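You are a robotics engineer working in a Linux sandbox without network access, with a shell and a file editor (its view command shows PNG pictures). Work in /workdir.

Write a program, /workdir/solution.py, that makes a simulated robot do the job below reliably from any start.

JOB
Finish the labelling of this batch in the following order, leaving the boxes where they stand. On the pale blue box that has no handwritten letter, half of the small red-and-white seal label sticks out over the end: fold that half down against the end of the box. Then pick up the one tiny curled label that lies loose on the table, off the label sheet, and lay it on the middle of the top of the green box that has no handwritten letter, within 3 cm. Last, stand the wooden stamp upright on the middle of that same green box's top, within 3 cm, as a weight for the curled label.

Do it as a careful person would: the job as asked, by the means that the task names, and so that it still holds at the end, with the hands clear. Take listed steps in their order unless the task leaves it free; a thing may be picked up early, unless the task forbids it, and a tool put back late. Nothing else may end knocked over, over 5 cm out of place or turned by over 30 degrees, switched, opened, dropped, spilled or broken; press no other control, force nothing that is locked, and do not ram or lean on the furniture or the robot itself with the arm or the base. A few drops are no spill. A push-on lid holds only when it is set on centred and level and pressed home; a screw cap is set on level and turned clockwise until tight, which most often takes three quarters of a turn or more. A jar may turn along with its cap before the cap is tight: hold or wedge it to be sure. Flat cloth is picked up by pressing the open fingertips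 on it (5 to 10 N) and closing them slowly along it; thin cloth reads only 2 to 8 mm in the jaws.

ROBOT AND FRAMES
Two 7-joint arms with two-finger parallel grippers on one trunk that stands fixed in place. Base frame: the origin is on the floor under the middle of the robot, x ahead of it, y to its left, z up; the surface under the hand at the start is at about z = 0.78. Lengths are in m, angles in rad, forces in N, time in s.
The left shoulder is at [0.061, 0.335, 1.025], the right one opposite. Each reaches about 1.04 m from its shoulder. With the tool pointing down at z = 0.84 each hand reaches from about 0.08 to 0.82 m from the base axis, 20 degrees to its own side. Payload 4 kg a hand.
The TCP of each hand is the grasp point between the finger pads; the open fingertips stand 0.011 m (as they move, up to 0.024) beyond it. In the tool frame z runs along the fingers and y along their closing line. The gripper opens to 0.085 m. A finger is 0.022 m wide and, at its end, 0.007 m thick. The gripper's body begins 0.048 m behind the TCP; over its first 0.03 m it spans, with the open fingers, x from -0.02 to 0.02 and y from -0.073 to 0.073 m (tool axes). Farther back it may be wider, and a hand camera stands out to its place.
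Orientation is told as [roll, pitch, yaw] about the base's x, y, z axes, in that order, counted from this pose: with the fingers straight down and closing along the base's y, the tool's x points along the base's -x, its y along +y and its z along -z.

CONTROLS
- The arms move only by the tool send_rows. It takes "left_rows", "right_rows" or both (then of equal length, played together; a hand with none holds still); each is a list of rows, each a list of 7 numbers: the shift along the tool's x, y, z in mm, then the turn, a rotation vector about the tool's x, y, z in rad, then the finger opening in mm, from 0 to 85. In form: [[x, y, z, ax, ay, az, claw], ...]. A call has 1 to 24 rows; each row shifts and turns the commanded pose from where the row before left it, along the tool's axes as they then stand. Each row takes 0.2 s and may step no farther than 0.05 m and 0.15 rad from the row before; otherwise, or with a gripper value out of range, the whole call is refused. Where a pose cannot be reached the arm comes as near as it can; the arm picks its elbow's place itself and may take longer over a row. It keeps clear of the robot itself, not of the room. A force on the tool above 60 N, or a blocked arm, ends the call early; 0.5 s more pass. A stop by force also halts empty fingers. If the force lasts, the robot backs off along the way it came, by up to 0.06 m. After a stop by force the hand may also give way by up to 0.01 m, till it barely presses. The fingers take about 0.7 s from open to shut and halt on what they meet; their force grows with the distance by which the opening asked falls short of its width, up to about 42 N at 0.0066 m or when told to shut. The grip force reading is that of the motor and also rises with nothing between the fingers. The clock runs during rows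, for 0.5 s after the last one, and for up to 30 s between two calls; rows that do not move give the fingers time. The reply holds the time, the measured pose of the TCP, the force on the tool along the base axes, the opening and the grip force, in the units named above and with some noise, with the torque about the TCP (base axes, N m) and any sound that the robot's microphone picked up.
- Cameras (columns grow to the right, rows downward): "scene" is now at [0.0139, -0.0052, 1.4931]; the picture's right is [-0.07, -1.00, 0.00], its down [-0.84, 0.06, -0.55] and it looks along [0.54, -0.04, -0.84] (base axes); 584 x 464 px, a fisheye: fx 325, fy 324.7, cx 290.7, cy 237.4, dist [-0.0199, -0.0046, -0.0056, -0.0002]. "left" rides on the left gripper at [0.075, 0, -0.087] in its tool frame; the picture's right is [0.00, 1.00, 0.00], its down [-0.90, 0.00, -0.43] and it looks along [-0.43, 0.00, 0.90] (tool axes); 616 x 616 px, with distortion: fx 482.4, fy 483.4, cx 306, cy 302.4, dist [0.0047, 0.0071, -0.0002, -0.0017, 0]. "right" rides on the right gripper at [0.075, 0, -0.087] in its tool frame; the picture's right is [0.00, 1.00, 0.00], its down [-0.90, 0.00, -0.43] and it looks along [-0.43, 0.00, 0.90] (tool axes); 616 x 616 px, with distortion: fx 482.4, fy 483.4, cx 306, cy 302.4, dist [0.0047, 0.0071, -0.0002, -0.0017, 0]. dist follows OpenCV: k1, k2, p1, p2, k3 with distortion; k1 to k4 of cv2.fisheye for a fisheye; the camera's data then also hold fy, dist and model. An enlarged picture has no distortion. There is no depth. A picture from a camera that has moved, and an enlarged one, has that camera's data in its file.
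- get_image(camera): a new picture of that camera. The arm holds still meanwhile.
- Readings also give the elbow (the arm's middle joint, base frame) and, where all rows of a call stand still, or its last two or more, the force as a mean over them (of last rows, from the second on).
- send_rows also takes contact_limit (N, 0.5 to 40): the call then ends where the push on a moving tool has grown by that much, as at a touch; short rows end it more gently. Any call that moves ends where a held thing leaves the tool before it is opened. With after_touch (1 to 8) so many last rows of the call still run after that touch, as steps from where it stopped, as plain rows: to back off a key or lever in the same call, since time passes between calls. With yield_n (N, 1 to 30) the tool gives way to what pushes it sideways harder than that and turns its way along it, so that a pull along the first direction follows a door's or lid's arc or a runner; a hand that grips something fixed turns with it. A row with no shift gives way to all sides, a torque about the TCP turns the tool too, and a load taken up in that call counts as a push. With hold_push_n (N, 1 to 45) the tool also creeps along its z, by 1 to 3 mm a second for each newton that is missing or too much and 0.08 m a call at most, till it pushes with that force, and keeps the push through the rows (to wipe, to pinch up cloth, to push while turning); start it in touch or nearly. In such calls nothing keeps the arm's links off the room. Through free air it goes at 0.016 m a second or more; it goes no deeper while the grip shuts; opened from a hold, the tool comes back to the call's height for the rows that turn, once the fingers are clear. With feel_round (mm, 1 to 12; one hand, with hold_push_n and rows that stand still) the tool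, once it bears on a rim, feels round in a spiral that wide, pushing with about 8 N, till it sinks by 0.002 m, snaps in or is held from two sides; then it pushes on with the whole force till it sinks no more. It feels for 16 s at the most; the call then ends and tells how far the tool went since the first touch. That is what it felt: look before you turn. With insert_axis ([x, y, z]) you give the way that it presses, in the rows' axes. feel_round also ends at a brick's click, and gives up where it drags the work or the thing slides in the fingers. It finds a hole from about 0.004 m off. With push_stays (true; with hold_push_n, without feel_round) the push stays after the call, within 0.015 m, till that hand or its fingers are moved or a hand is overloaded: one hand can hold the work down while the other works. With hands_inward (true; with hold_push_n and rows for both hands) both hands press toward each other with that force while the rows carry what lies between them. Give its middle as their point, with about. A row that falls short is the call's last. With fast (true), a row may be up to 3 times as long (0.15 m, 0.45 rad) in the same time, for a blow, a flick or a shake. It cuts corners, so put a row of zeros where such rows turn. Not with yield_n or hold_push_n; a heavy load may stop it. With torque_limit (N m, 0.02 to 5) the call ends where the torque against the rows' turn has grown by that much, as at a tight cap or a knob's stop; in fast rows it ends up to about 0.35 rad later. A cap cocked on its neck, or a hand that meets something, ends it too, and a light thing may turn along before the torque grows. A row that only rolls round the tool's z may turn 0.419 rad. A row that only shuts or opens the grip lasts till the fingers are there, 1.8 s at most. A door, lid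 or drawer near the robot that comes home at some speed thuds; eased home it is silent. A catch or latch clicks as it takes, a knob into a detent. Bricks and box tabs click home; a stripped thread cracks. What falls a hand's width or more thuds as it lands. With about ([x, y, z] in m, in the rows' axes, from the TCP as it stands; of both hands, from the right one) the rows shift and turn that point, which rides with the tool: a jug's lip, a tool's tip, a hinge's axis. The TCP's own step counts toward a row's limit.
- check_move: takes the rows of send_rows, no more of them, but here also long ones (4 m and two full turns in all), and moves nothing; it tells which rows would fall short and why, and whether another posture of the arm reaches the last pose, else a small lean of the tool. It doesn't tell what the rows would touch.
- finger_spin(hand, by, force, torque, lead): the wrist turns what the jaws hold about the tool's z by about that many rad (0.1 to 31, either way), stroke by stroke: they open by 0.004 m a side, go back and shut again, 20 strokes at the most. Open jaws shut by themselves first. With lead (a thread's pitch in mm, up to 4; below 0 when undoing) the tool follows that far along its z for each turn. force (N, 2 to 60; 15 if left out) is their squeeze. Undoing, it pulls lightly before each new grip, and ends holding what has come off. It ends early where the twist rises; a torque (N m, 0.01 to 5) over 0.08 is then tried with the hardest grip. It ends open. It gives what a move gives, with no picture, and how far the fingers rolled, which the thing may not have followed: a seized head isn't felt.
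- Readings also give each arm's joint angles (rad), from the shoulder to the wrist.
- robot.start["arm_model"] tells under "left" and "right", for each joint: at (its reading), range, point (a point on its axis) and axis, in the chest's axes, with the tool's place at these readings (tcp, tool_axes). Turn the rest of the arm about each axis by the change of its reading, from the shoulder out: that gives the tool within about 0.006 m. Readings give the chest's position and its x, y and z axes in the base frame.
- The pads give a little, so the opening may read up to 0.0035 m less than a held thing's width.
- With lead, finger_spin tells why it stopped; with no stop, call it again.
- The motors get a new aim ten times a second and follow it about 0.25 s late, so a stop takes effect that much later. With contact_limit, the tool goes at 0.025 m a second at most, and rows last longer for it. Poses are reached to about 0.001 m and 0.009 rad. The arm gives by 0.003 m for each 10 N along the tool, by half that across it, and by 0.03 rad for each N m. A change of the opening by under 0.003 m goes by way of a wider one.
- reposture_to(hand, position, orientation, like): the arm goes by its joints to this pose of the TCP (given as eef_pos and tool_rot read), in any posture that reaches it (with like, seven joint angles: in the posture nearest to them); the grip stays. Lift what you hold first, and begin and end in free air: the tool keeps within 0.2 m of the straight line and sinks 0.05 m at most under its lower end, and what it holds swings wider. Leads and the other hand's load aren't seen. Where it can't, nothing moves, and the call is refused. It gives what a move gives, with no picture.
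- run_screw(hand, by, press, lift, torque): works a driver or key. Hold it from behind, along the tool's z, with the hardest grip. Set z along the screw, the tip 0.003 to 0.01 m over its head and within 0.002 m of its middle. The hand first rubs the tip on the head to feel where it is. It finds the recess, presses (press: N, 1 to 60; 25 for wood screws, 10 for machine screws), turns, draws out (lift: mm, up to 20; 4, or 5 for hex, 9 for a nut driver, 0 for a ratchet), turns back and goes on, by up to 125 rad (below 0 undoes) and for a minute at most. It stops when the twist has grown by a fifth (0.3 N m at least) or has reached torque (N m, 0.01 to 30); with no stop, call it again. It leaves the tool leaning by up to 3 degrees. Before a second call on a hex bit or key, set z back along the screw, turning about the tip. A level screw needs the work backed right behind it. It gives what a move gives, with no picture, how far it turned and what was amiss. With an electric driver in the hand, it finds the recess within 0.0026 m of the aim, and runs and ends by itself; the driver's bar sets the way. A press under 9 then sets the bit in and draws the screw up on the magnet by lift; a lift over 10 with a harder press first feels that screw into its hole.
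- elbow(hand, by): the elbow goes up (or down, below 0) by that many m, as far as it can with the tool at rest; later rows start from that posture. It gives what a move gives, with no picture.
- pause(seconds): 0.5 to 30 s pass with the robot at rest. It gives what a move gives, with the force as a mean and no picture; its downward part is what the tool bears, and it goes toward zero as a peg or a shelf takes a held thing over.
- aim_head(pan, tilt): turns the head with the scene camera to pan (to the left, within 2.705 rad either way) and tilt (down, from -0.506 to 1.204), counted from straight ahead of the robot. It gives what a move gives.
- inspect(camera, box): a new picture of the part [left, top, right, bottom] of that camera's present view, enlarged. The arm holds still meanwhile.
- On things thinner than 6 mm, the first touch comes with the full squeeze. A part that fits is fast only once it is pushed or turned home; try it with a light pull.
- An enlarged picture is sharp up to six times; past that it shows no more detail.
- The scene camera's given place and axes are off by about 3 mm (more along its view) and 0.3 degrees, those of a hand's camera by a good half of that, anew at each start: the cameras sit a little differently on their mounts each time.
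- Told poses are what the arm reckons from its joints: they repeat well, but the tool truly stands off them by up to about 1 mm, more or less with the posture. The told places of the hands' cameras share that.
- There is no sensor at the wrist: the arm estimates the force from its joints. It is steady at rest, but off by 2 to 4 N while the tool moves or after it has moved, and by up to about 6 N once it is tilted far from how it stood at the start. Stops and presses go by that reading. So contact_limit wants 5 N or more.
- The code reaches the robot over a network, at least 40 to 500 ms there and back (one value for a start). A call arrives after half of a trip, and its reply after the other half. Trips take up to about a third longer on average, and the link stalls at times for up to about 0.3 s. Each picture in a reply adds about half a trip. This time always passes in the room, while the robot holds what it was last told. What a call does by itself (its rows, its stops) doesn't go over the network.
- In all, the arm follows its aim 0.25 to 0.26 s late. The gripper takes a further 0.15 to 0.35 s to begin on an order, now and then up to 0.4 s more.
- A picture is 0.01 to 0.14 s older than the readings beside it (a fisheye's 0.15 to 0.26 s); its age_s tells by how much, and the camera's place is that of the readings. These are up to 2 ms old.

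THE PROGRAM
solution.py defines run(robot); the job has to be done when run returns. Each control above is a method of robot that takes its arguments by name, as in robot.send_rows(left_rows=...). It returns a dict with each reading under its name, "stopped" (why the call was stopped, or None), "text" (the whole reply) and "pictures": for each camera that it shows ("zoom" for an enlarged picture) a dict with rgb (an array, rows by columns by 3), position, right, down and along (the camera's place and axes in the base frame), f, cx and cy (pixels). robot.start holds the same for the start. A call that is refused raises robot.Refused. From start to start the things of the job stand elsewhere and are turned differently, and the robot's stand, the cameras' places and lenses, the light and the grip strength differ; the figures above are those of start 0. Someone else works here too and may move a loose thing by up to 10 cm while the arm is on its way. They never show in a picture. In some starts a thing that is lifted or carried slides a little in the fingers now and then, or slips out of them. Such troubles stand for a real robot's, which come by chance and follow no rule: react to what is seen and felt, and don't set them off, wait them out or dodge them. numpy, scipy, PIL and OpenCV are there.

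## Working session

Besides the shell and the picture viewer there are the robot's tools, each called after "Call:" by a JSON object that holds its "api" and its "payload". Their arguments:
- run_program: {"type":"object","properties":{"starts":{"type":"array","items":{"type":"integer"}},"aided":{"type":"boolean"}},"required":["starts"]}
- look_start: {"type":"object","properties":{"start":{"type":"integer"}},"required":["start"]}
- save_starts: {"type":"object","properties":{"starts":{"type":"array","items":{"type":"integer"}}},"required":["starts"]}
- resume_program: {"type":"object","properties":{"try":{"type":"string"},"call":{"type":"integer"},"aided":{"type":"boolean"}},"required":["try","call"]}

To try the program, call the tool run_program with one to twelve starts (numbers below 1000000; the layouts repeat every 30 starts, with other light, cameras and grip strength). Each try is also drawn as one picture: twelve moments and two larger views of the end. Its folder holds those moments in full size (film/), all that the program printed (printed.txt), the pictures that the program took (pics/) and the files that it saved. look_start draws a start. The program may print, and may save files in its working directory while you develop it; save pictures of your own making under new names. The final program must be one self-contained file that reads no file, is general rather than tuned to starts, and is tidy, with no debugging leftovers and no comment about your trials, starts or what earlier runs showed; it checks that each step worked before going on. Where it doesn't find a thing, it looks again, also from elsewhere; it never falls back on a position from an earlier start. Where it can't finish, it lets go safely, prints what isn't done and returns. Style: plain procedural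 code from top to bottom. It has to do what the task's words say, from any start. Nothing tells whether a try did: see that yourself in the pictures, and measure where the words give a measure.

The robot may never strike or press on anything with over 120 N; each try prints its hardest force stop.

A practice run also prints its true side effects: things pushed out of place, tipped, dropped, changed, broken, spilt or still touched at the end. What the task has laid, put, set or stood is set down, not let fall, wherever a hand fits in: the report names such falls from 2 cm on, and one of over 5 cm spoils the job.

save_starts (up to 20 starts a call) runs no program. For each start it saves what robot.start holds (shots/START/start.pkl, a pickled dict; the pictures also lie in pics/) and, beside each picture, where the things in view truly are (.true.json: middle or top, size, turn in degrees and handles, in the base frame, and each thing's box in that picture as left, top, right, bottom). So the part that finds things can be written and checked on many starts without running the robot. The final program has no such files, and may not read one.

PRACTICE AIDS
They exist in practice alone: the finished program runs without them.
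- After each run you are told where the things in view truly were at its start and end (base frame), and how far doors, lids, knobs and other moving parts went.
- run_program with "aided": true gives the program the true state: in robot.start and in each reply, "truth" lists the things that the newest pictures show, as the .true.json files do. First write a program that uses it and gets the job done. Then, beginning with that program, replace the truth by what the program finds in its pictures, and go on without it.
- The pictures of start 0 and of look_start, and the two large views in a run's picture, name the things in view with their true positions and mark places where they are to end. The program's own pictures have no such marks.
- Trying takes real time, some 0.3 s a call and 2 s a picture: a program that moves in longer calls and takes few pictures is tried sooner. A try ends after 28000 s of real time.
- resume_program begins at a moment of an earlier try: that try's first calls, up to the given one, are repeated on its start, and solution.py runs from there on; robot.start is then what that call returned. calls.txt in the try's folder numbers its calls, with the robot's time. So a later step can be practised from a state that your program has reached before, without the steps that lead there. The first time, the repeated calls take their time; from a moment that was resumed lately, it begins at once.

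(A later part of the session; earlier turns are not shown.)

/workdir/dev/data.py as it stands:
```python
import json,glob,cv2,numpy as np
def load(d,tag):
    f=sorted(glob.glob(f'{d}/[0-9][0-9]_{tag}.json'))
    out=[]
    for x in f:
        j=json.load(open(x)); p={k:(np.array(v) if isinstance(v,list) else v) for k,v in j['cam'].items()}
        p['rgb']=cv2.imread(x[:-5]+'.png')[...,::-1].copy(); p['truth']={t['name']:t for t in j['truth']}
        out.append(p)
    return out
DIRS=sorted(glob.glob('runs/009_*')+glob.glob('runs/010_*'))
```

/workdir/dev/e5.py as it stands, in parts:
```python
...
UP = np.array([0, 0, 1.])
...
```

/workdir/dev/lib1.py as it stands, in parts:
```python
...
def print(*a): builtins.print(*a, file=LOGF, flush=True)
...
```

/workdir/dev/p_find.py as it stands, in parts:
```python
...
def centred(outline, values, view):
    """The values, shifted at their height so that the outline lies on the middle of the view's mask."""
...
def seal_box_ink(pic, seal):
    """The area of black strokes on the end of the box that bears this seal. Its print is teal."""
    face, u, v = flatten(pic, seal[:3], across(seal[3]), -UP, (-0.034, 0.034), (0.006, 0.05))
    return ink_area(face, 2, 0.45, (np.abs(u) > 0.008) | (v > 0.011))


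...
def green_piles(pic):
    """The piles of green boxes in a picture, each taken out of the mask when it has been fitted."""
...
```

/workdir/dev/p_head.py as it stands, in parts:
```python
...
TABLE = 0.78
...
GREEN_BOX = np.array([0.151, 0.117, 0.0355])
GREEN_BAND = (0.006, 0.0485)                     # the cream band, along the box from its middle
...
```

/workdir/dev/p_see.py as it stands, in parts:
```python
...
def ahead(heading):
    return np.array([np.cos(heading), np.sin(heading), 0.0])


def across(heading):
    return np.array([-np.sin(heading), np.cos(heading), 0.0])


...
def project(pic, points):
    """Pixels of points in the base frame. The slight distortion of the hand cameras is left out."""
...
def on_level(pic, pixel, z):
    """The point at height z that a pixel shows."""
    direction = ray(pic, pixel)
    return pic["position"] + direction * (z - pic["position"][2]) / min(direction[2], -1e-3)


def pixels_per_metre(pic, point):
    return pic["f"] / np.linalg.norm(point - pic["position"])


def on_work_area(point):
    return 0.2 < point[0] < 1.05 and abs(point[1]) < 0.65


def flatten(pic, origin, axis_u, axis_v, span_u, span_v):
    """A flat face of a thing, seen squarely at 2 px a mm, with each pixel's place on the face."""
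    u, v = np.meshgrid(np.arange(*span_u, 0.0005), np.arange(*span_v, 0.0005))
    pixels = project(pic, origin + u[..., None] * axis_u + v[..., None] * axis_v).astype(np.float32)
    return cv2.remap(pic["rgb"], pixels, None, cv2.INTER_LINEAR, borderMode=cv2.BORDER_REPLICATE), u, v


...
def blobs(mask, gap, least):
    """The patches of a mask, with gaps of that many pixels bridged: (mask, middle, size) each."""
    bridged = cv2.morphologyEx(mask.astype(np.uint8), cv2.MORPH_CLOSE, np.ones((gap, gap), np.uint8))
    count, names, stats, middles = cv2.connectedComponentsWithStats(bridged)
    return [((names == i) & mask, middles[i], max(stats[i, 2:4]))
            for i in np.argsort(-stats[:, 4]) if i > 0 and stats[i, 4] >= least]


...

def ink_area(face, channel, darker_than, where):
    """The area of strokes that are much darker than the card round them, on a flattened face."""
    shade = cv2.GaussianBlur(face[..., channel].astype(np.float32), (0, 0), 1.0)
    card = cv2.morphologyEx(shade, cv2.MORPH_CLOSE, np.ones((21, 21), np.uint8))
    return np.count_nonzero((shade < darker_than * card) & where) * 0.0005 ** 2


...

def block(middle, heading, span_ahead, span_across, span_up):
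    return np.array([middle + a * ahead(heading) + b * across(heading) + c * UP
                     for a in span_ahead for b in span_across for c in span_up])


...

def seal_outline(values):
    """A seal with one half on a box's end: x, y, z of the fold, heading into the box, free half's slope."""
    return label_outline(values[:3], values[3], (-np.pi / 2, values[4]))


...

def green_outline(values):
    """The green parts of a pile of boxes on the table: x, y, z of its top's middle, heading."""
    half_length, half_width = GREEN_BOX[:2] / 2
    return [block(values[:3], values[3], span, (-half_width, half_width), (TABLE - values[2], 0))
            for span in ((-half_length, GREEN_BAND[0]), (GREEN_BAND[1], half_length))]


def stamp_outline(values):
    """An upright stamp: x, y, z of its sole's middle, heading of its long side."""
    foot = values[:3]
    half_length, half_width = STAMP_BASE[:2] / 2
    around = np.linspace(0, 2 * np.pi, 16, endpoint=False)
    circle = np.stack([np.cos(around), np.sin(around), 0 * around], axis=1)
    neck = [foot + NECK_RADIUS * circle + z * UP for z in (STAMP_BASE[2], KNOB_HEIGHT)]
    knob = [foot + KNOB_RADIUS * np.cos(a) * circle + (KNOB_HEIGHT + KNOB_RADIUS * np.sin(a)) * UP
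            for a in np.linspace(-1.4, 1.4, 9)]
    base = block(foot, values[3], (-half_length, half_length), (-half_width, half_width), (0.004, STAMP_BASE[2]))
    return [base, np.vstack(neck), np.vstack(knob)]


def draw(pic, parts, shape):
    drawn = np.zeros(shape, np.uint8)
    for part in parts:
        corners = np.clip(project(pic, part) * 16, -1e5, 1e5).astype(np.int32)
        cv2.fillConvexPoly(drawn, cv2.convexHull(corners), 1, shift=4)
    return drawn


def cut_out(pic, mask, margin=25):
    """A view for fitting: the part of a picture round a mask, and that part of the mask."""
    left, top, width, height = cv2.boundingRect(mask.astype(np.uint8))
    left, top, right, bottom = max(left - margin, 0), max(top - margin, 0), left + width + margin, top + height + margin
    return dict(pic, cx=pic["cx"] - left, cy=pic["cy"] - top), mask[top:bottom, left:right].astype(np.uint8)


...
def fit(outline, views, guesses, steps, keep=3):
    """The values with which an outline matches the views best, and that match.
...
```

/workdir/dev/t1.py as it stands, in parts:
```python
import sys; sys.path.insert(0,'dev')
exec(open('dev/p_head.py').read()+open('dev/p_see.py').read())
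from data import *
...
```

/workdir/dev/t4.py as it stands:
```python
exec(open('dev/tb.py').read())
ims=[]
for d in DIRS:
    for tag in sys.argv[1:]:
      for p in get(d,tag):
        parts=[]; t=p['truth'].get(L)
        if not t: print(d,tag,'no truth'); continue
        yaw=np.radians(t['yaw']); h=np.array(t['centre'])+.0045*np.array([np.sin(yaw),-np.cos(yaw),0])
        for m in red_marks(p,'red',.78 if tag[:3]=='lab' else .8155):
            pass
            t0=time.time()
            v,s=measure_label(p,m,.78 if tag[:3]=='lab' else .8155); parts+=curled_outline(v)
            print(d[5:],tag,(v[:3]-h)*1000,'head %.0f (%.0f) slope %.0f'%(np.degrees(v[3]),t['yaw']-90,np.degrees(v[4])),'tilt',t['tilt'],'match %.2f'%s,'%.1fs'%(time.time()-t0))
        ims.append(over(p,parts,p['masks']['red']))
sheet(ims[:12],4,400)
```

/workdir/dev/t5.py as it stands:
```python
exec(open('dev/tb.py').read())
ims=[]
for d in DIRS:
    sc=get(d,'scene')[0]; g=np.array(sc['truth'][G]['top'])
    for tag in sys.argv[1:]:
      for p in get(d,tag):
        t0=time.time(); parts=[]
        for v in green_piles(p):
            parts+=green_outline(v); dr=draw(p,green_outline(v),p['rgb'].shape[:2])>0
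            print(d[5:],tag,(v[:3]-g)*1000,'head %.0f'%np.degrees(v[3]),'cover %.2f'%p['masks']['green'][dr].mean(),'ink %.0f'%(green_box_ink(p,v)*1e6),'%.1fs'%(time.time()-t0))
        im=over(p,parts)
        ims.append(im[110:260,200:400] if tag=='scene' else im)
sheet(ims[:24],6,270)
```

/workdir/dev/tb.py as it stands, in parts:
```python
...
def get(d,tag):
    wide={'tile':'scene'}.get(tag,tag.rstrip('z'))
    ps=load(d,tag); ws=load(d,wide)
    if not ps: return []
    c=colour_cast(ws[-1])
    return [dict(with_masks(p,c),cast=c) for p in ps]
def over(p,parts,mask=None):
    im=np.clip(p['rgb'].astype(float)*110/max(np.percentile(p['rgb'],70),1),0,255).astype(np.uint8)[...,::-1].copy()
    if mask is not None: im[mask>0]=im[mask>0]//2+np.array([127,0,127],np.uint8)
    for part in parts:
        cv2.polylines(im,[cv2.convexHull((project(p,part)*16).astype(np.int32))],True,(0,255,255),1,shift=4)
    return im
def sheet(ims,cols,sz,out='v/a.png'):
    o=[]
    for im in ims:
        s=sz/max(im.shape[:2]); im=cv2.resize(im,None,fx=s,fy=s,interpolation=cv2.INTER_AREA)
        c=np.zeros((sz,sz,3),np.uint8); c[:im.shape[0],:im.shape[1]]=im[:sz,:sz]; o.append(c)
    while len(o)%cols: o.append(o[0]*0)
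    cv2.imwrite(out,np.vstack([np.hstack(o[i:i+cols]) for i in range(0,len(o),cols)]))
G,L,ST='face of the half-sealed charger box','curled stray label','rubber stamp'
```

View /workdir/v/a.png

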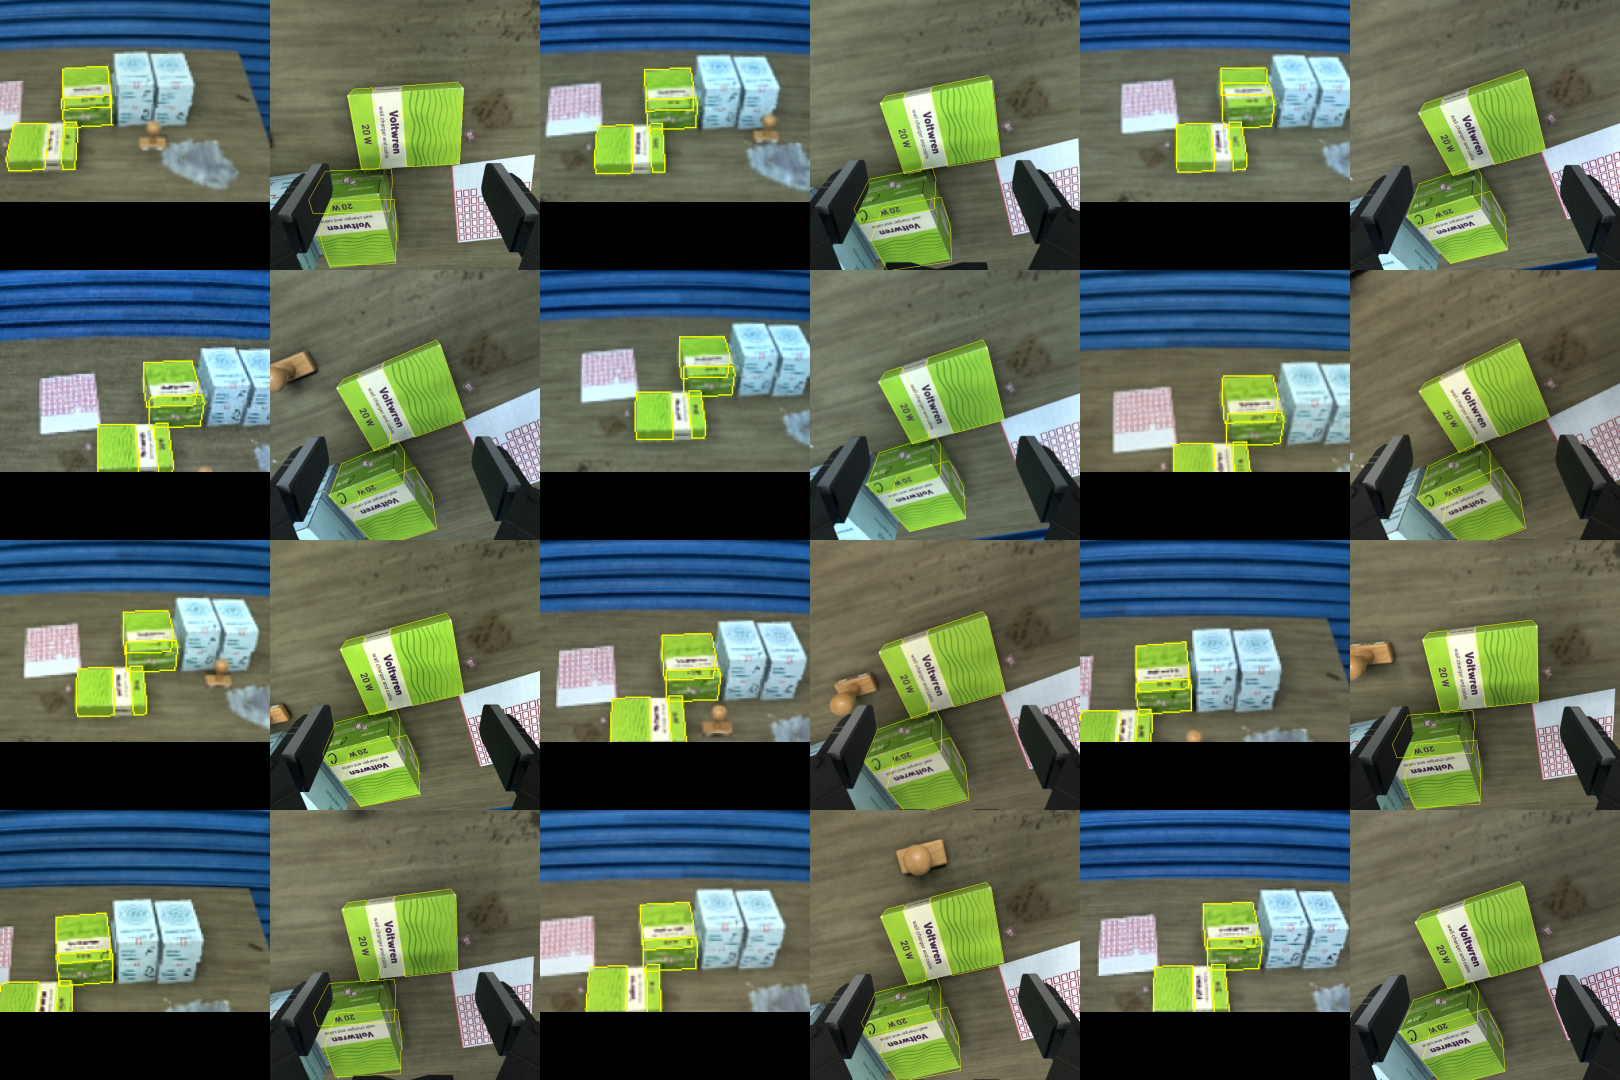

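```bash
cd /workdir && python3 - <<'EOF'
s=open('dev/p_see.py').read()
a=s.index('def block('); b=s.index('def seal_outline(')
s=s[:a]+'''def face(origin, axis_u, axis_v, span_u, span_v):
    """A rectangle that faces along axis_u x axis_v."""
    return np.array([origin + span_u[i] * axis_u + span_v[j] * axis_v for i, j in ((0, 0), (1, 0), (1, 1), (0, 1))])


def label_outline(fold, heading, slopes):
    """The red frame of a label whose halves leave the fold at these slopes, as six strips."""
    (length, width), (inner_length, inner_width) = FRAME_OUTER, FRAME_INNER
    strips = [((0, length), (inner_width, width)), ((0, length), (-width, -inner_width)),
              ((inner_length, length), (-width, width))]
    ways = [np.cos(slope) * ahead(heading) + np.sin(slope) * UP for slope in slopes]
    return [face(fold, way, side, *strip)
            for way, side in zip(ways, (-across(heading), across(heading))) for strip in strips]


'''+s[b:]
a=s.index('def green_outline('); b=s.index('def stamp_outline(')
s=s[:a]+'''def green_outline(values):
    """The green faces of a pile of boxes on the table: x, y, z of its top's middle, heading."""
    top, along, side = values[:3], ahead(values[3]), across(values[3])
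    half_length, half_width = GREEN_BOX[:2] / 2
    width, height = (-half_width, half_width), (TABLE - top[2], 0)
    faces = [face(top + half_length * along, side, UP, width, height),
             face(top - half_length * along, UP, side, height, width)]
    for span in ((-half_length, GREEN_BAND[0]), (GREEN_BAND[1], half_length)):
        faces += [face(top, along, side, span, width), face(top - half_width * side, along, UP, span, height),
                  face(top + half_width * side, UP, along, height, span)]
    return faces


'''+s[b:]
s=s.replace('''    base = block(foot, values[3], (-half_length, half_length), (-half_width, half_width), (0.004, STAMP_BASE[2]))
    return [base, np.vstack(neck), np.vstack(knob)]''','''    base = [face(foot + z * UP, ahead(values[3]), across(values[3]), (-half_length, half_length),
                 (-half_width, half_width)) for z in (0.004, STAMP_BASE[2])]
    return [np.vstack(base), np.vstack(neck), np.vstack(knob)]''')
a=s.index('def draw('); b=s.index('def cut_out(')
s=s[:a]+'''def draw(pic, parts, shape):
    """The mask of an outline's parts: convex solids, and faces as far as they are turned to the camera."""
    drawn = np.zeros(shape, np.uint8)
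    for part in parts:
        corners = np.clip(project(pic, part) * 16, -1e5, 1e5).astype(np.int32)
        if len(part) > 4 or cv2.contourArea(corners, oriented=True) < 0:
            cv2.fillConvexPoly(drawn, cv2.convexHull(corners), 1, shift=4)
    return drawn


'''+s[b:]
s=s.replace('def ink_area(face, channel','def ink_area(flat, channel').replace('GaussianBlur(face[','GaussianBlur(flat[')
open('dev/p_see.py','w').write(s)
s=open('dev/p_find.py').read()
s=s.replace('face, u, v = flatten','flat, u, v = flatten').replace('ink_area(face,','ink_area(flat,')
open('dev/p_find.py','w').write(s)
EOF
python3 dev/t5.py scene green | cut -c1-100;  python3 dev/t4.py laidz laidAz
```

```text
009_start2 scene [11.211  3.958 -0.5  ] head 271 cover 0.93 ink 0 2.4s
009_start2 scene [170.379 -88.647  35.   ] head 186 cover 0.84 ink 0 2.4s
009_start2 green [ 0.02   4.087 -0.5  ] head 272 cover 0.97 ink 0 2.1s
009_start2 green [163.971 -90.367  35.   ] head 185 cover 0.76 ink 0 2.1s
009_start28 scene [-1.224 -5.382 -0.5  ] head 273 cover 0.93 ink 0 2.5s
009_start28 scene [156.691 -98.085  35.   ] head 184 cover 0.82 ink 0 2.5s
009_start28 green [-2.201  0.551 -0.5  ] head 272 cover 0.95 ink 0 2.0s
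009_start28 green [156.897 -92.657  35.   ] head 186 cover 0.81 ink 57 2.0s
009_start5 scene [ 4.251  3.976 -0.5  ] head 272 cover 0.93 ink 0 2.4s
009_start5 scene [163.584 -88.632  35.   ] head 181 cover 0.81 ink 0 2.4s
009_start5 green [ 0.484  1.825 -0.5  ] head 272 cover 0.96 ink 0 2.0s
009_start5 green [163.04  -92.855  35.   ] head 186 cover 0.87 ink 41 2.0s
010_start108 scene [ 7.771 -1.131 -0.5  ] head 272 cover 0.95 ink 0 2.4s
010_start108 scene [167.036 -92.815  35.   ] head 184 cover 0.82 ink 0 2.4s
010_start108 green [ 1.454 -0.778 -0.5  ] head 272 cover 0.96 ink 0 2.0s
010_start108 green [161.852 -95.324  35.   ] head 186 cover 0.88 ink 34 2.0s
010_start36 scene [ 9.193  4.574 -0.5  ] head 272 cover 0.95 ink 0 2.3s
010_start36 scene [166.769 -88.111  35.   ] head 184 cover 0.80 ink 0 2.3s
010_start36 green [ 2.288  0.096 -0.5  ] head 272 cover 0.97 ink 0 2.0s
010_start36 green [165.974 -96.01   35.   ] head 186 cover 0.87 ink 3 2.0s
010_start37 scene [ 1.769  3.946 -0.5  ] head 272 cover 0.94 ink 0 2.4s
010_start37 scene [162.887 -88.742  35.   ] head 182 cover 0.82 ink 0 2.4s
010_start37 green [ 1.427  2.07  -0.5  ] head 272 cover 0.96 ink 0 2.0s
010_start37 green [161.455 -91.674  35.   ] head 186 cover 0.87 ink 12 2.0s
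010_start40 scene [-5.382 -0.174 -0.5  ] head 272 cover 0.93 ink 0 2.3s
010_start40 scene [154.203 -91.814  35.   ] head 184 cover 0.82 ink 0 2.3s
010_start40 green [ 1.468  2.712 -0.5  ] head 272 cover 0.96 ink 0 1.9s
010_start40 green [164.483 -91.757  35.   ] head 186 cover 0.87 ink 50 2.0s
010_start46 scene [-0.559  2.187 -0.5  ] head 272 cover 0.93 ink 0 2.3s
010_start46 scene [155.434 -90.855  35.   ] head 182 cover 0.83 ink 0 2.3s
010_start46 green [ 2.538  3.263 -0.5  ] head 272 cover 0.96 ink 0 1.9s
010_start46 green [162.484 -91.693  35.   ] head 185 cover 0.87 ink 44 1.9s
010_start50 scene [ 9.518  5.084 -0.5  ] head 271 cover 0.94 ink 0 2.3s
010_start50 scene [167.537 -88.441  35.   ] head 186 cover 0.86 ink 0 2.3s
010_start50 green [ 2.065  2.827 -0.5  ] head 272 cover 0.97 ink 0 1.9s
010_start50 green [165.75 -92.43  35.  ] head 185 cover 0.78 ink 11 1.9s
010_start54 scene [ 2.569  4.311 -0.5  ] head 272 cover 0.95 ink 0 2.2s
010_start54 scene [161.93  -90.486  35.   ] head 187 cover 0.87 ink 0 2.2s
010_start54 green [ 1.168  1.696 -0.5  ] head 272 cover 0.95 ink 0 1.9s
010_start54 green [161.65  -92.103  35.   ] head 186 cover 0.77 ink 12 1.9s
010_start63 scene [ 0.164  1.854 -0.5  ] head 273 cover 0.93 ink 0 2.2s
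010_start63 scene [155.833 -90.229  35.   ] head 184 cover 0.84 ink 0 2.2s
010_start63 green [ 0.134  3.27  -0.5  ] head 272 cover 0.95 ink 0 1.9s
010_start63 green [159.983 -90.431  35.   ] head 186 cover 0.84 ink 59 1.9s
010_start72 scene [-2.363 -2.203 -0.5  ] head 273 cover 0.94 ink 0 2.2s
010_start72 scene [153.332 -93.849  35.   ] head 182 cover 0.85 ink 0 2.2s
010_start72 green [ 0.366 -0.143 -0.5  ] head 272 cover 0.96 ink 0 1.9s
010_start72 green [162.028 -95.104  35.   ] head 186 cover 0.89 ink 51 1.9s
009_start2 laidz [-1.136 -0.621 -0.5  ] head 26 (26) slope 117 tilt 0 match 0.85 0.3s
009_start2 laidAz [-0.495  2.689 -0.5  ] head 26 (26) slope 95 tilt 0 match 0.87 0.3s
009_start28 laidz [ 2.273 -1.273 -0.5  ] head 26 (25) slope 107 tilt 0 match 0.81 0.3s
009_start28 laidAz [-2.562 -1.907 -0.5  ] head 24 (25) slope 96 tilt 0 match 0.87 0.3s
009_start5 laidz [-1.893 -1.482 -0.5  ] head 28 (26) slope 110 tilt 0 match 0.82 0.3s
009_start5 laidAz [ 0.824  0.014 -0.5  ] head 26 (26) slope 117 tilt 0 match 0.88 0.3s
010_start108 laidz [ 0.726  2.795 -0.5  ] head 25 (24) slope 113 tilt 0 match 0.81 0.3s
010_start108 laidAz [ 1.478 -2.88  -0.5  ] head 23 (24) slope 96 tilt 0 match 0.85 0.3s
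010_start36 laidz [-0.697  1.967 -0.5  ] head 28 (26) slope 151 tilt 0 match 0.85 0.3s
010_start36 laidAz [ 1.491 -0.946 -0.5  ] head 25 (26) slope 96 tilt 0 match 0.84 0.3s
010_start37 laidz [ 0.312  1.081 -0.5  ] head 25 (25) slope 113 tilt 0 match 0.76 0.3s
010_start37 laidAz [ 2.053  0.36  -0.5  ] head 24 (25) slope 122 tilt 0 match 0.86 0.3s
010_start40 laidz [-1.167  0.393 -0.5  ] head 26 (25) slope 116 tilt 0 match 0.89 0.3s
010_start40 laidAz [ 1.873  1.535 -0.5  ] head 25 (25) slope 96 tilt 0 match 0.87 0.3s
010_start46 laidz [-2.591  0.146 -0.5  ] head 25 (26) slope 110 tilt 0 match 0.80 0.3s
010_start46 laidAz [ 1.874  1.122 -0.5  ] head 25 (26) slope 95 tilt 0 match 0.86 0.3s
010_start50 laidz [-2.898  0.612 -0.5  ] head 25 (25) slope 109 tilt 0 match 0.84 0.3s
010_start50 laidAz [ 1.337  1.126 -0.5  ] head 25 (25) slope 97 tilt 0 match 0.87 0.3s
010_start54 laidz [ 0.913 -0.312 -0.5  ] head 25 (25) slope 118 tilt 0 match 0.83 0.3s
010_start54 laidAz [ 0.561 -0.156 -0.5  ] head 25 (25) slope 98 tilt 0 match 0.88 0.3s
010_start63 laidz [-1.913  0.28  -0.5  ] head 25 (25) slope 121 tilt 0 match 0.80 0.3s
010_start63 laidAz [ 0.062  1.958 -0.5  ] head 25 (25) slope 118 tilt 0 match 0.87 0.3s
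010_start72 laidz [ 0.355  0.712 -0.5  ] head 25 (25) slope 108 tilt 0 match 0.85 0.3s
010_start72 laidAz [ 0.216 -0.932 -0.5  ] head 25 (25) slope 96 tilt 0 match 0.87 0.3s
```

```bash
cd /workdir && cat > dev/t6.py <<'EOF'
exec(open('dev/tb.py').read())
ims=[]
for d in DIRS:
    sc=get(d,'scene')[0]; g=np.array(sc['truth'][G]['top'])
    piles=green_piles(sc); tiles=get(d,'tile')
    for v in piles:
        p=min(tiles,key=lambda p:np.linalg.norm(project(p,v[:3])-292))
        p2=get(d,'green')[0]
        for q in (p,p2):
            near=cv2.dilate(draw(q,green_outline(v),q['rgb'].shape[:2]),np.ones((31,31),np.uint8))>0
            w=fit(green_outline,[cut_out(q,q['masks']['green']&near)],[v],(.005,.005,0,.05))
            hl,hw=GREEN_BOX[:2]/2-.004
            flat,u,vv=flatten(q,w[0][:3],ahead(w[0][3]),across(w[0][3]),(-hl,hl),(-hw,hw))
            wh=(u < GREEN_BAND[0]-.003) | ((u > GREEN_BAND[1]+.002) & (np.abs(vv) > 0.025))
            print(d[5:],(w[0][:3]-g)*1000,'%.2f'%w[1],[round(ink_area(flat,1,k,wh)*1e6) for k in (.4,.5,.55,.6,.65)],end=' | ')
            ims.append(flat[...,::-1])
        print()
sheet(ims[:32],8,200)
EOF
python3 dev/t6.py
```

```text
009_start2 [ 7.656  3.361 -0.5  ] 0.95 [0, 0, 0, 0, 0] | 009_start2 [ 1.09   3.992 -0.5  ] 0.94 [0, 0, 0, 0, 0] | 
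009_start2 [168.427 -91.936  35.   ] 0.92 [32, 50, 62, 71, 80] | 009_start2 [163.794 -90.38   35.   ] 0.84 [0, 0, 0, 0, 0] | 
009_start28 [-6.096 -6.767 -0.5  ] 0.94 [0, 0, 0, 0, 0] | 009_start28 [-2.315  0.488 -0.5  ] 0.94 [0, 0, 0, 0, 0] | 
009_start28 [ 150.485 -100.339   35.   ] 0.91 [26, 43, 54, 64, 74] | 009_start28 [156.763 -92.477  35.   ] 0.86 [50, 84, 97, 111, 129] | 
009_start5 [ 1.169  2.751 -0.5  ] 0.94 [0, 0, 0, 0, 0] | 009_start5 [ 0.425  1.582 -0.5  ] 0.95 [0, 0, 0, 0, 0] | 
009_start5 [158.211 -91.293  35.   ] 0.91 [26, 46, 59, 70, 79] | 009_start5 [162.628 -92.831  35.   ] 0.89 [30, 52, 63, 75, 84] | 
010_start108 [ 3.924 -2.681 -0.5  ] 0.94 [0, 0, 0, 0, 0] | 010_start108 [ 1.337 -0.853 -0.5  ] 0.94 [0, 0, 0, 0, 0] | 
010_start108 [164.376 -95.736  35.   ] 0.91 [46, 64, 72, 80, 88] | 010_start108 [162.095 -95.103  35.   ] 0.90 [20, 47, 58, 68, 79] | 
010_start36 [ 4.47   3.834 -0.5  ] 0.94 [0, 0, 0, 0, 0] | 010_start36 [ 2.282 -0.381 -0.5  ] 0.95 [0, 0, 0, 0, 0] | 
010_start36 [164.142 -90.4    35.   ] 0.91 [29, 51, 60, 71, 81] | 010_start36 [165.747 -95.908  35.   ] 0.89 [0, 18, 34, 52, 64] | 
010_start37 [-0.31   1.863 -0.5  ] 0.93 [0, 0, 0, 0, 0] | 010_start37 [ 1.734  1.472 -0.5  ] 0.95 [0, 0, 0, 0, 0] | 
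010_start37 [159.551 -91.435  35.   ] 0.91 [31, 50, 60, 71, 81] | 010_start37 [161.131 -91.976  35.   ] 0.89 [1, 30, 46, 62, 71] | 
010_start40 [-7.122 -0.314 -0.5  ] 0.94 [0, 0, 0, 0, 0] | 010_start40 [ 1.476  2.994 -0.5  ] 0.96 [0, 0, 0, 0, 0] | 
010_start40 [150.803 -93.718  35.   ] 0.91 [30, 52, 63, 73, 83] | 010_start40 [163.726 -91.283  35.   ] 0.88 [46, 64, 71, 80, 89] | 
010_start46 [-6.202  0.697 -0.5  ] 0.94 [0, 0, 0, 0, 0] | 010_start46 [ 2.277  3.43  -0.5  ] 0.95 [0, 0, 0, 0, 0] | 
010_start46 [153.055 -93.572  35.   ] 0.91 [41, 58, 69, 77, 84] | 010_start46 [162.05  -91.297  35.   ] 0.89 [12, 57, 77, 94, 111] | 
010_start50 [ 5.65   3.838 -0.5  ] 0.94 [0, 0, 0, 1, 1] | 010_start50 [ 2.073  3.048 -0.5  ] 0.95 [0, 0, 0, 0, 0] | 
010_start50 [165.894 -90.983  35.   ] 0.91 [44, 62, 71, 78, 85] | 010_start50 [165.86  -93.062  35.   ] 0.85 [9, 10, 12, 13, 14] | 
010_start54 [-1.698  2.29  -0.5  ] 0.94 [2, 4, 6, 7, 8] | 010_start54 [ 1.223  1.851 -0.5  ] 0.95 [0, 0, 0, 0, 0] | 
010_start54 [159.961 -92.131  35.   ] 0.92 [56, 69, 75, 82, 90] | 010_start54 [161.19  -91.666  35.   ] 0.84 [11, 12, 16, 18, 22] | 
010_start63 [-6.436  1.161 -0.5  ] 0.95 [0, 0, 0, 0, 0] | 010_start63 [ 0.145  3.177 -0.5  ] 0.95 [0, 0, 0, 0, 0] | 
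010_start63 [153.106 -92.233  35.   ] 0.91 [28, 49, 58, 68, 78] | 010_start63 [159.666 -89.51   35.   ] 0.88 [56, 97, 109, 121, 132] | 
010_start72 [-8.225 -3.731 -0.5  ] 0.94 [0, 0, 0, 0, 0] | 010_start72 [ 0.269 -0.361 -0.5  ] 0.95 [0, 0, 0, 0, 0] | 
010_start72 [151.299 -97.599  35.   ] 0.91 [55, 69, 77, 82, 90] | 010_start72 [161.543 -95.705  35.   ] 0.90 [46, 63, 70, 78, 86] | 
```

```bash
cd /workdir && cat >> dev/p_find.py <<'EOF'


def wooden_patches(pic):
    """Patches of the stamp's colour and of about its size, the largest first."""
    patches = []
    for mask, middle, size in blobs(pic["masks"]["wood"], 5, 40):
        place = on_level(pic, middle, TABLE + 0.04)
        scale = pixels_per_metre(pic, place)
        if on_work_area(place) and 0.03 < size / scale < 0.13 and mask.sum() / scale ** 2 > 0.0007:
            patches.append(mask)
    return patches


def measure_stamp(pic, mask, level):
    view = cut_out(pic, mask)
    guesses = [centred(stamp_outline, (0, 0, level, heading), view) for heading in np.arange(0, np.pi, 0.2)]
    return fit(stamp_outline, [view], guesses, (0.002, 0.002, 0, 0.1), keep=2)
EOF
cat > dev/t7.py <<'EOF'
exec(open('dev/tb.py').read())
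ims=[]
for d in DIRS:
    for tag in sys.argv[1:]:
      for p in get(d,tag)[-1:]:
        t=p['truth'].get(ST); t0=time.time(); parts=[]
        if not t: print('no truth'); continue
        ms=wooden_patches(p)
        if not ms: print(d,tag,'NONE')
        for m in ms:
            v,s=measure_stamp(p,m,t['foot_top_z'][0]); parts+=stamp_outline(v)
            print(d[5:],tag,(v[:2]-t['centre'][:2])*1000,'head %.0f (%.0f)'%(np.degrees(v[3])%180,t['yaw']%180),'match %.2f'%s,'%.1fs'%(time.time()-t0))
        im=over(p,parts,p['masks']['wood']); u,v=np.clip(project(p,t['centre']),130,460).astype(int)
        ims.append(im[v-130:v+130,u-130:u+130])
sheet(ims[:32],8,200)
EOF
python3 dev/t7.py stampscene stampscenez stampfar stampnear stampdone
```

```text
009_start2 stampscene [17.025  0.321] head 57 (90) match 0.72 0.1s
009_start2 stampscenez [2.752 0.647] head 86 (90) match 0.84 0.1s
009_start2 stampfar [3.596 2.778] head 92 (90) match 0.89 0.1s
009_start2 stampnear [0.358 3.185] head 93 (90) match 0.88 0.1s
009_start2 stampdone [0.462 2.914] head 91 (87) match 0.87 0.1s
009_start28 stampscene [  1.746 -11.01 ] head 119 (90) match 0.76 0.1s
009_start28 stampscenez [-8.645 -7.082] head 90 (90) match 0.84 0.1s
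009_start28 stampfar [ 1.296 -1.654] head 91 (90) match 0.88 0.1s
009_start28 stampnear [-1.489 -0.977] head 87 (90) match 0.86 0.0s
009_start28 stampdone [1.627 0.535] head 112 (115) match 0.86 0.1s
009_start5 stampscene [3.661 5.554] head 108 (90) match 0.87 0.1s
009_start5 stampscenez [-0.159  4.511] head 99 (90) match 0.88 0.1s
009_start5 stampfar [3.225 1.841] head 91 (90) match 0.91 0.1s
009_start5 stampnear [1.088 1.253] head 91 (90) match 0.89 0.1s
009_start5 stampdone [2.612 3.421] head 111 (114) match 0.85 0.0s
010_start108 stampscene [10.089 -0.724] head 107 (90) match 0.85 0.1s
010_start108 stampscenez [ 4.449 -2.862] head 96 (90) match 0.87 0.1s
010_start108 stampfar [ 2.089 -1.056] head 88 (90) match 0.90 0.0s
010_start108 stampnear [ 0.28  -0.988] head 85 (90) match 0.87 0.1s
010_start108 stampdone [3.995 0.457] head 98 (102) match 0.85 0.0s
010_start36 stampscene [10.597  4.486] head 89 (90) match 0.86 0.1s
010_start36 stampscenez [3.2   2.513] head 90 (90) match 0.89 0.1s
010_start36 stampfar [ 1.562 -1.861] head 87 (90) match 0.90 0.1s
010_start36 stampnear [ 0.483 -1.386] head 89 (90) match 0.89 0.1s
010_start36 stampdone [ 3.954 -0.39 ] head 94 (98) match 0.86 0.1s
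010_start37 stampscene [2.057 3.361] head 104 (90) match 0.86 0.1s
010_start37 stampscenez [-1.246  0.924] head 95 (90) match 0.90 0.1s
010_start37 stampfar [4.758 2.09 ] head 86 (90) match 0.89 0.0s
010_start37 stampnear [2.314 1.675] head 85 (90) match 0.87 0.1s
010_start37 stampdone [4.722 3.101] head 100 (104) match 0.85 0.1s
010_start40 stampscene [-0.423 -0.639] head 114 (90) match 0.76 0.1s
010_start40 stampscenez [-10.998  -0.807] head 93 (90) match 0.84 0.1s
010_start40 stampfar [ 0.253 -2.099] head 91 (90) match 0.90 0.1s
010_start40 stampnear [-1.607 -2.839] head 86 (90) match 0.87 0.1s
010_start40 stampdone [ 2.552 -1.526] head 106 (110) match 0.86 0.0s
010_start46 stampscene [-0.916  2.977] head 111 (90) match 0.85 0.1s
010_start46 stampscenez [-8.222  0.013] head 84 (90) match 0.86 0.1s
010_start46 stampfar [2.214 0.028] head 89 (90) match 0.89 0.0s
010_start46 stampnear [0.435 0.447] head 86 (90) match 0.87 0.1s
010_start46 stampdone [3.828 1.719] head 102 (106) match 0.85 0.0s
010_start50 stampscene [11.554  3.838] head 95 (90) match 0.83 0.1s
010_start50 stampscenez [5.291 1.819] head 90 (90) match 0.87 0.1s
010_start50 stampfar [2.676 1.622] head 91 (90) match 0.91 0.1s
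010_start50 stampnear [1.969 1.376] head 91 (90) match 0.91 0.1s
010_start50 stampdone [-3.349 -0.301] head 86 (90) match 0.94 0.1s
010_start54 stampscene [2.27  2.087] head 74 (90) match 0.87 0.1s
010_start54 stampscenez [-1.892 -0.494] head 82 (90) match 0.88 0.1s
010_start54 stampfar [ 3.668 -0.542] head 92 (90) match 0.90 0.1s
010_start54 stampnear [ 1.044 -0.239] head 95 (90) match 0.87 0.1s
010_start54 stampdone [ 1.096 -0.222] head 96 (87) match 0.84 0.1s
010_start63 stampscene [ 1.715 -0.159] head 69 (90) match 0.82 0.1s
010_start63 stampscenez [-5.811 -1.845] head 94 (90) match 0.86 0.1s
010_start63 stampfar [1.886 1.702] head 92 (90) match 0.90 0.1s
010_start63 stampnear [1.062 1.882] head 94 (90) match 0.89 0.1s
010_start63 stampdone [3.343 0.622] head 79 (77) match 0.87 0.1s
010_start72 stampscene [-1.755 -2.591] head 107 (90) match 0.87 0.1s
010_start72 stampscenez [-6.065 -2.667] head 100 (90) match 0.89 0.1s
010_start72 stampfar [ 3.025 -0.203] head 88 (90) match 0.90 0.1s
010_start72 stampnear [2.031 0.221] head 89 (90) match 0.86 0.1s
010_start72 stampdone [4.044 1.976] head 107 (110) match 0.86 0.0s
```

```bash
cd /workdir && cat >> dev/p_find.py <<'EOF'


def follow_pile(pic, pile, reach):
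    """A pile of green boxes, fitted anew up to that far from where it was last seen."""
    shifts = np.linspace(-reach, reach, 9)
    guesses = [pile + (x, y, 0, 0) for x in shifts for y in shifts]
    return fit(green_outline, [(pic, pic["masks"]["green"].astype(np.uint8))], guesses, (0.005, 0.005, 0, 0.05))[0]


def cover(pic, parts, colour):
    """The share of an outline that has this colour."""
    drawn = draw(pic, parts, pic["rgb"].shape[:2]) > 0
    return np.count_nonzero(pic["masks"][colour] & drawn) / max(np.count_nonzero(drawn), 1)
EOF
cat > dev/t8.py <<'EOF'
exec(open('dev/tb.py').read())
ims=[]
rng=np.random.default_rng(0)
for d in DIRS:
    print(d[5:],end=' ')
    for tag in sys.argv[1:]:
      for p in get(d,tag)[-1:]:
        t=p['truth'].get(G); t0=time.time()
        if not t: print('no truth',end=' '); continue
        g=np.array([*t['top'][:2],.8155,np.radians(t['yaw']-90)])
        v=follow_pile(p,g+[*rng.uniform(-.07,.07,2),0,rng.uniform(-.2,.2)],.1)
        print(tag,np.round((v-g)[[0,1,3]]*[1000,1000,57]),'%.2f'%cover(p,green_outline(v),'green'),end=' | ')
        ims.append(over(p,green_outline(v)))
    print('%.1fs'%(time.time()-t0))
sheet(ims[:20],5,300)
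EOF
python3 dev/t8.py down laid laidA stampover stampdone
```

```text
009_start2 laid [1. 0. 0.] 0.74 | laidA [-1.  4. -0.] 0.96 | stampover [-2.  4. -1.] 0.87 | stampdone [-1.  4. -0.] 0.86 | 0.2s
009_start28 laid [14.  1.  1.] 0.75 | laidA [-2.  0.  0.] 0.93 | stampover [-1.  1.  0.] 0.77 | stampdone [-1.  1. -0.] 0.78 | 0.1s
009_start5 laid [25.  2.  2.] 0.66 | laidA [0. 1. 1.] 0.96 | stampover [0. 4. 0.] 0.77 | stampdone [-0.  4.  0.] 0.79 | 0.1s
010_start108 down [64.  5. -4.] 0.69 | laid [ 2.  5. -0.] 0.75 | laidA [ 1. -2.  0.] 0.94 | stampover [1. 1. 0.] 0.76 | stampdone [ 1.  1. -0.] 0.78 | 0.1s
010_start36 down [26.  4.  2.] 0.58 | laid [2. 3. 0.] 0.73 | laidA [ 2. -0. -0.] 0.96 | stampover [ 0.  1. -0.] 0.78 | stampdone [ 0.  1. -0.] 0.79 | 0.1s
010_start37 down [60.  4. -2.] 0.67 | laid [10.  2.  3.] 0.71 | laidA [ 2.  2. -0.] 0.94 | stampover [ 3.  3. -0.] 0.74 | stampdone [2. 3. 0.] 0.77 | 0.2s
010_start40 down [58.  3. -1.] 0.65 | laid [-0.  2. -0.] 0.77 | laidA [1. 2. 0.] 0.95 | stampover [-1. -1. -0.] 0.75 | stampdone [-1. -1.  0.] 0.78 | 0.2s
010_start46 down [-2.  1. -0.] 0.64 | laid [-1.  2. -1.] 0.74 | laidA [ 2.  3. -0.] 0.94 | stampover [1. 3. 0.] 0.75 | stampdone [ 1.  3. -0.] 0.78 | 0.1s
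010_start50 down [-1.  1.  0.] 0.61 | laid [-1.  3. -0.] 0.76 | laidA [ 1.  3. -0.] 0.96 | stampover [ 1.  2. -0.] 0.96 | stampdone [1. 3. 0.] 0.97 | 0.1s
010_start54 down [ 1.  1. -0.] 0.58 | laid [ 2.  2. -0.] 0.75 | laidA [2. 2. 0.] 0.93 | stampover [ 2. -1.  0.] 0.64 | stampdone [2. 1. 0.] 0.79 | 0.1s
010_start63 down [-1.  2. -0.] 0.61 | laid [-0.  2. -0.] 0.76 | laidA [1. 3. 0.] 0.94 | stampover [1. 2. 0.] 0.84 | stampdone [1. 3. 0.] 0.87 | 0.1s
010_start72 down [61.  3. -2.] 0.67 | laid [ 2.  2. -0.] 0.75 | laidA [-0. -0. -0.] 0.95 | stampover [ 0.  3. -0.] 0.75 | stampdone [ 0.  3. -0.] 0.78 | 0.1s
```

```bash
cd /workdir && cat runs/010_start36/calls.txt | head -8; tail -30 runs/010_start36/printed.txt; python3 - <<'EOF'
import pickle,numpy as np
s=pickle.load(open('shots/12/start.pkl','rb'))
print({k:type(v) for k,v in s['pictures']['scene'].items()})
for h in ('left','right'):
    print([np.round(j['range'],2).tolist() for j in s['arm_model'][h]['joints']] if 'joints' in s['arm_model'][h] else s['arm_model'][h])
for n in range(30):
    s=pickle.load(open(f'shots/{n}/start.pkl','rb'))
    print(n,np.round(s['left_eef_pos'],2),np.round(s['right_eef_pos'],2),np.round(s['right_joint angles'],1))
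EOF
```

```text
1 2.9 s send_rows
2 4.7 s send_rows
3 6.0 s aim_head
4 6.2 s get_image
5 6.6 s inspect
6 7.0 s inspect
7 7.4 s inspect
8 10.8 s send_rows
{'position': <class 'numpy.ndarray'>, 'right': <class 'numpy.ndarray'>, 'down': <class 'numpy.ndarray'>, 'along': <class 'numpy.ndarray'>, 'f': <class 'float'>, 'cx': <class 'float'>, 'cy': <class 'float'>, 'fy': <class 'float'>, 'dist': <class 'numpy.ndarray'>, 'model': <class 'str'>, 'age_s': <class 'float'>, 'rgb': <class 'numpy.ndarray'>}
{'at': [0.07121, 0.33894, -0.61261, 1.30062, 0.19234, 1.55963, 2.48378], 'range': [[-3.05433, 3.05433], [-2.19911, 2.19911], [-3.05433, 3.05433], [0.03491, 2.53073], [-3.05433, 3.05433], [-2.04204, 2.04204], [-3.05433, 3.05433]], 'point': [[0.06, 0.33, -0.1284], [0.0604, 0.3354, 0.0], [0.1306, 0.3367, 0.1984], [0.1966, 0.3268, 0.398], [0.3576, 0.1943, 0.3971], [0.4412, 0.1293, 0.396], [0.4412, 0.1291, 0.2285]], 'axis': [[0.0, 0.0, -1.0], [0.0711, 0.9975, 0.0], [0.3316, -0.0237, 0.9431], [0.5991, 0.7775, -0.1912], [0.7908, -0.612, -0.0105], [0.612, 0.7909, -0.0001], [0.0005, -0.0004, -1.0]], 'slides': [False, False, False, False, False, False, False], 'tcp': [0.4413, 0.1291, 0.0865], 'tool_axes': [[-1.0, 0.0008, -0.0005], [0.0008, 1.0, -0.0004], [0.0005, -0.0004, -1.0]]}
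{'at': [-0.90268, 0.07959, 0.06213, 1.57219, -0.00628, 1.49069, -2.17451], 'range': [[-3.05433, 3.05433], [-2.19911, 2.19911], [-3.05433, 3.05433], [0.03491, 2.53073], [-3.05433, 3.05433], [-2.04204, 2.04204], [-3.05433, 3.05433]], 'point': [[0.06, -0.33, -0.1284], [0.0558, -0.3333, 0.0], [0.0611, -0.3504, 0.2097], [0.0767, -0.3599, 0.4194], [0.2003, -0.527, 0.4026], [0.2605, -0.6137, 0.394], [0.2608, -0.6134, 0.2266]], 'axis': [[0.0, 0.0, 1.0], [0.785, 0.6195, 0.0], [-0.0492, 0.0623, -0.9968], [0.8218, 0.5697, -0.0049], [-0.5676, 0.8194, 0.0806], [0.8221, 0.5693, 0.0014], [-0.0008, -0.0012, 1.0]], 'slides': [False, False, False, False, False, False, False], 'tcp': [0.2609, -0.6132, 0.0845], 'tool_axes': [[-1.0, -0.0019, -0.0008], [-0.0019, 1.0, 0.0012], [0.0008, 0.0012, -1.0]]}
0 [0.44 0.12 1.13] [ 0.42 -0.19  1.07] [-0.4  0.3 -1.   1.6  0.3  1.4  2.5]
1 [0.44 0.14 1.12] [ 0.45 -0.31  1.04] [-0.8  0.6 -1.4  1.6  0.6  1.5  2.5]
2 [0.41 0.22 1.13] [ 0.43 -0.17  1.11] [-0.   0.3 -0.6  1.4  0.2  1.5  2.6]
3 [0.43 0.16 1.09] [ 0.4  -0.24  1.11] [-0.8  0.3 -1.4  1.6  0.3  1.5  2.5]
4 [0.46 0.06 1.15] [ 0.45 -0.3   1.1 ] [-0.8  0.5 -1.5  1.4  0.5  1.6  2.5]
5 [0.54 0.05 1.09] [ 0.39 -0.25  1.13] [-0.9  0.3 -1.5  1.5  0.3  1.6  2.5]
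6 [0.45 0.09 1.04] [ 0.44 -0.32  1.09] [-0.9  0.6 -1.6  1.5  0.6  1.6  2.5]
7 [0.45 0.09 1.04] [ 0.49 -0.39  1.05] [ 0.5  0.4  1.   1.5 -0.3  1.4 -2.7]
8 [0.37 0.07 1.14] [ 0.46 -0.37  1.14] [ 0.8  0.4  1.3  1.4 -0.3  1.7 -2.7]
9 [0.41 0.2  1.11] [ 0.48 -0.26  1.06] [-0.5  0.5 -1.1  1.5  0.4  1.5  2.6]
10 [0.44 0.14 1.13] [ 0.48 -0.25  1.07] [-0.5  0.5 -1.2  1.4  0.5  1.5  2.5]
11 [0.48 0.25 1.05] [ 0.4  -0.22  1.11] [-0.7  0.4 -1.5  1.5  0.4  1.6  2.3]
12 [0.44 0.13 1.11] [ 0.26 -0.61  1.11] [-0.9  0.1  0.1  1.6 -0.   1.5 -2.2]
13 [0.44 0.11 1.07] [ 0.46 -0.29  1.08] [-0.7  0.5 -1.3  1.5  0.5  1.5  2.6]
14 [0.44 0.12 1.09] [ 0.4  -0.23  1.12] [-0.7  0.3 -1.3  1.5  0.3  1.6  2.5]
15 [0.43 0.17 1.14] [ 0.42 -0.19  1.12] [-0.4  0.3 -1.1  1.4  0.3  1.6  2.5]
16 [0.45 0.12 1.09] [ 0.47 -0.26  1.05] [-0.6  0.6 -1.3  1.5  0.6  1.5  2.4]
17 [0.44 0.13 1.07] [ 0.45 -0.31  1.1 ] [-0.8  0.5 -1.5  1.5  0.5  1.6  2.6]
18 [0.54 0.06 1.08] [ 0.41 -0.35  1.14] [ 2.  -0.6  1.3  1.5  0.6  1.8  2.5]
19 [0.42 0.18 1.13] [ 0.48 -0.25  1.05] [-0.5  0.5 -1.   1.5  0.4  1.4  2.6]
20 [0.41 0.2  1.12] [ 0.33 -0.55  1.09] [-0.5  0.1  0.2  1.6 -0.   1.4 -2.4]
21 [0.45 0.11 1.07] [ 0.41 -0.21  1.1 ] [-0.6  0.4 -1.3  1.5  0.3  1.5  2.4]
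22 [0.43 0.18 1.14] [ 0.43 -0.16  1.09] [-0.2  0.3 -0.8  1.4  0.2  1.5  2.5]
23 [0.44 0.13 1.1 ] [ 0.41 -0.21  1.09] [-0.4  0.2 -0.9  1.5  0.2  1.5  2.6]
24 [0.46 0.28 1.06] [ 0.43 -0.16  1.12] [ 0.   0.3 -0.6  1.3  0.2  1.6  2.6]
25 [0.44 0.13 1.07] [ 0.48 -0.25  1.05] [-0.6  0.6 -1.3  1.5  0.6  1.5  2.4]
26 [0.44 0.13 1.12] [ 0.4  -0.23  1.12] [-0.7  0.3 -1.4  1.5  0.3  1.6  2.5]
27 [0.37 0.06 1.14] [ 0.5  -0.38  1.05] [ 0.5  0.4  1.   1.5 -0.3  1.4 -2.7]
28 [0.44 0.12 1.08] [ 0.4  -0.23  1.12] [-0.7  0.3 -1.3  1.5  0.3  1.6  2.5]
29 [0.44 0.13 1.11] [ 0.42 -0.34  1.12] [ 2.  -0.6  1.4  1.5  0.6  1.7  2.5]
```

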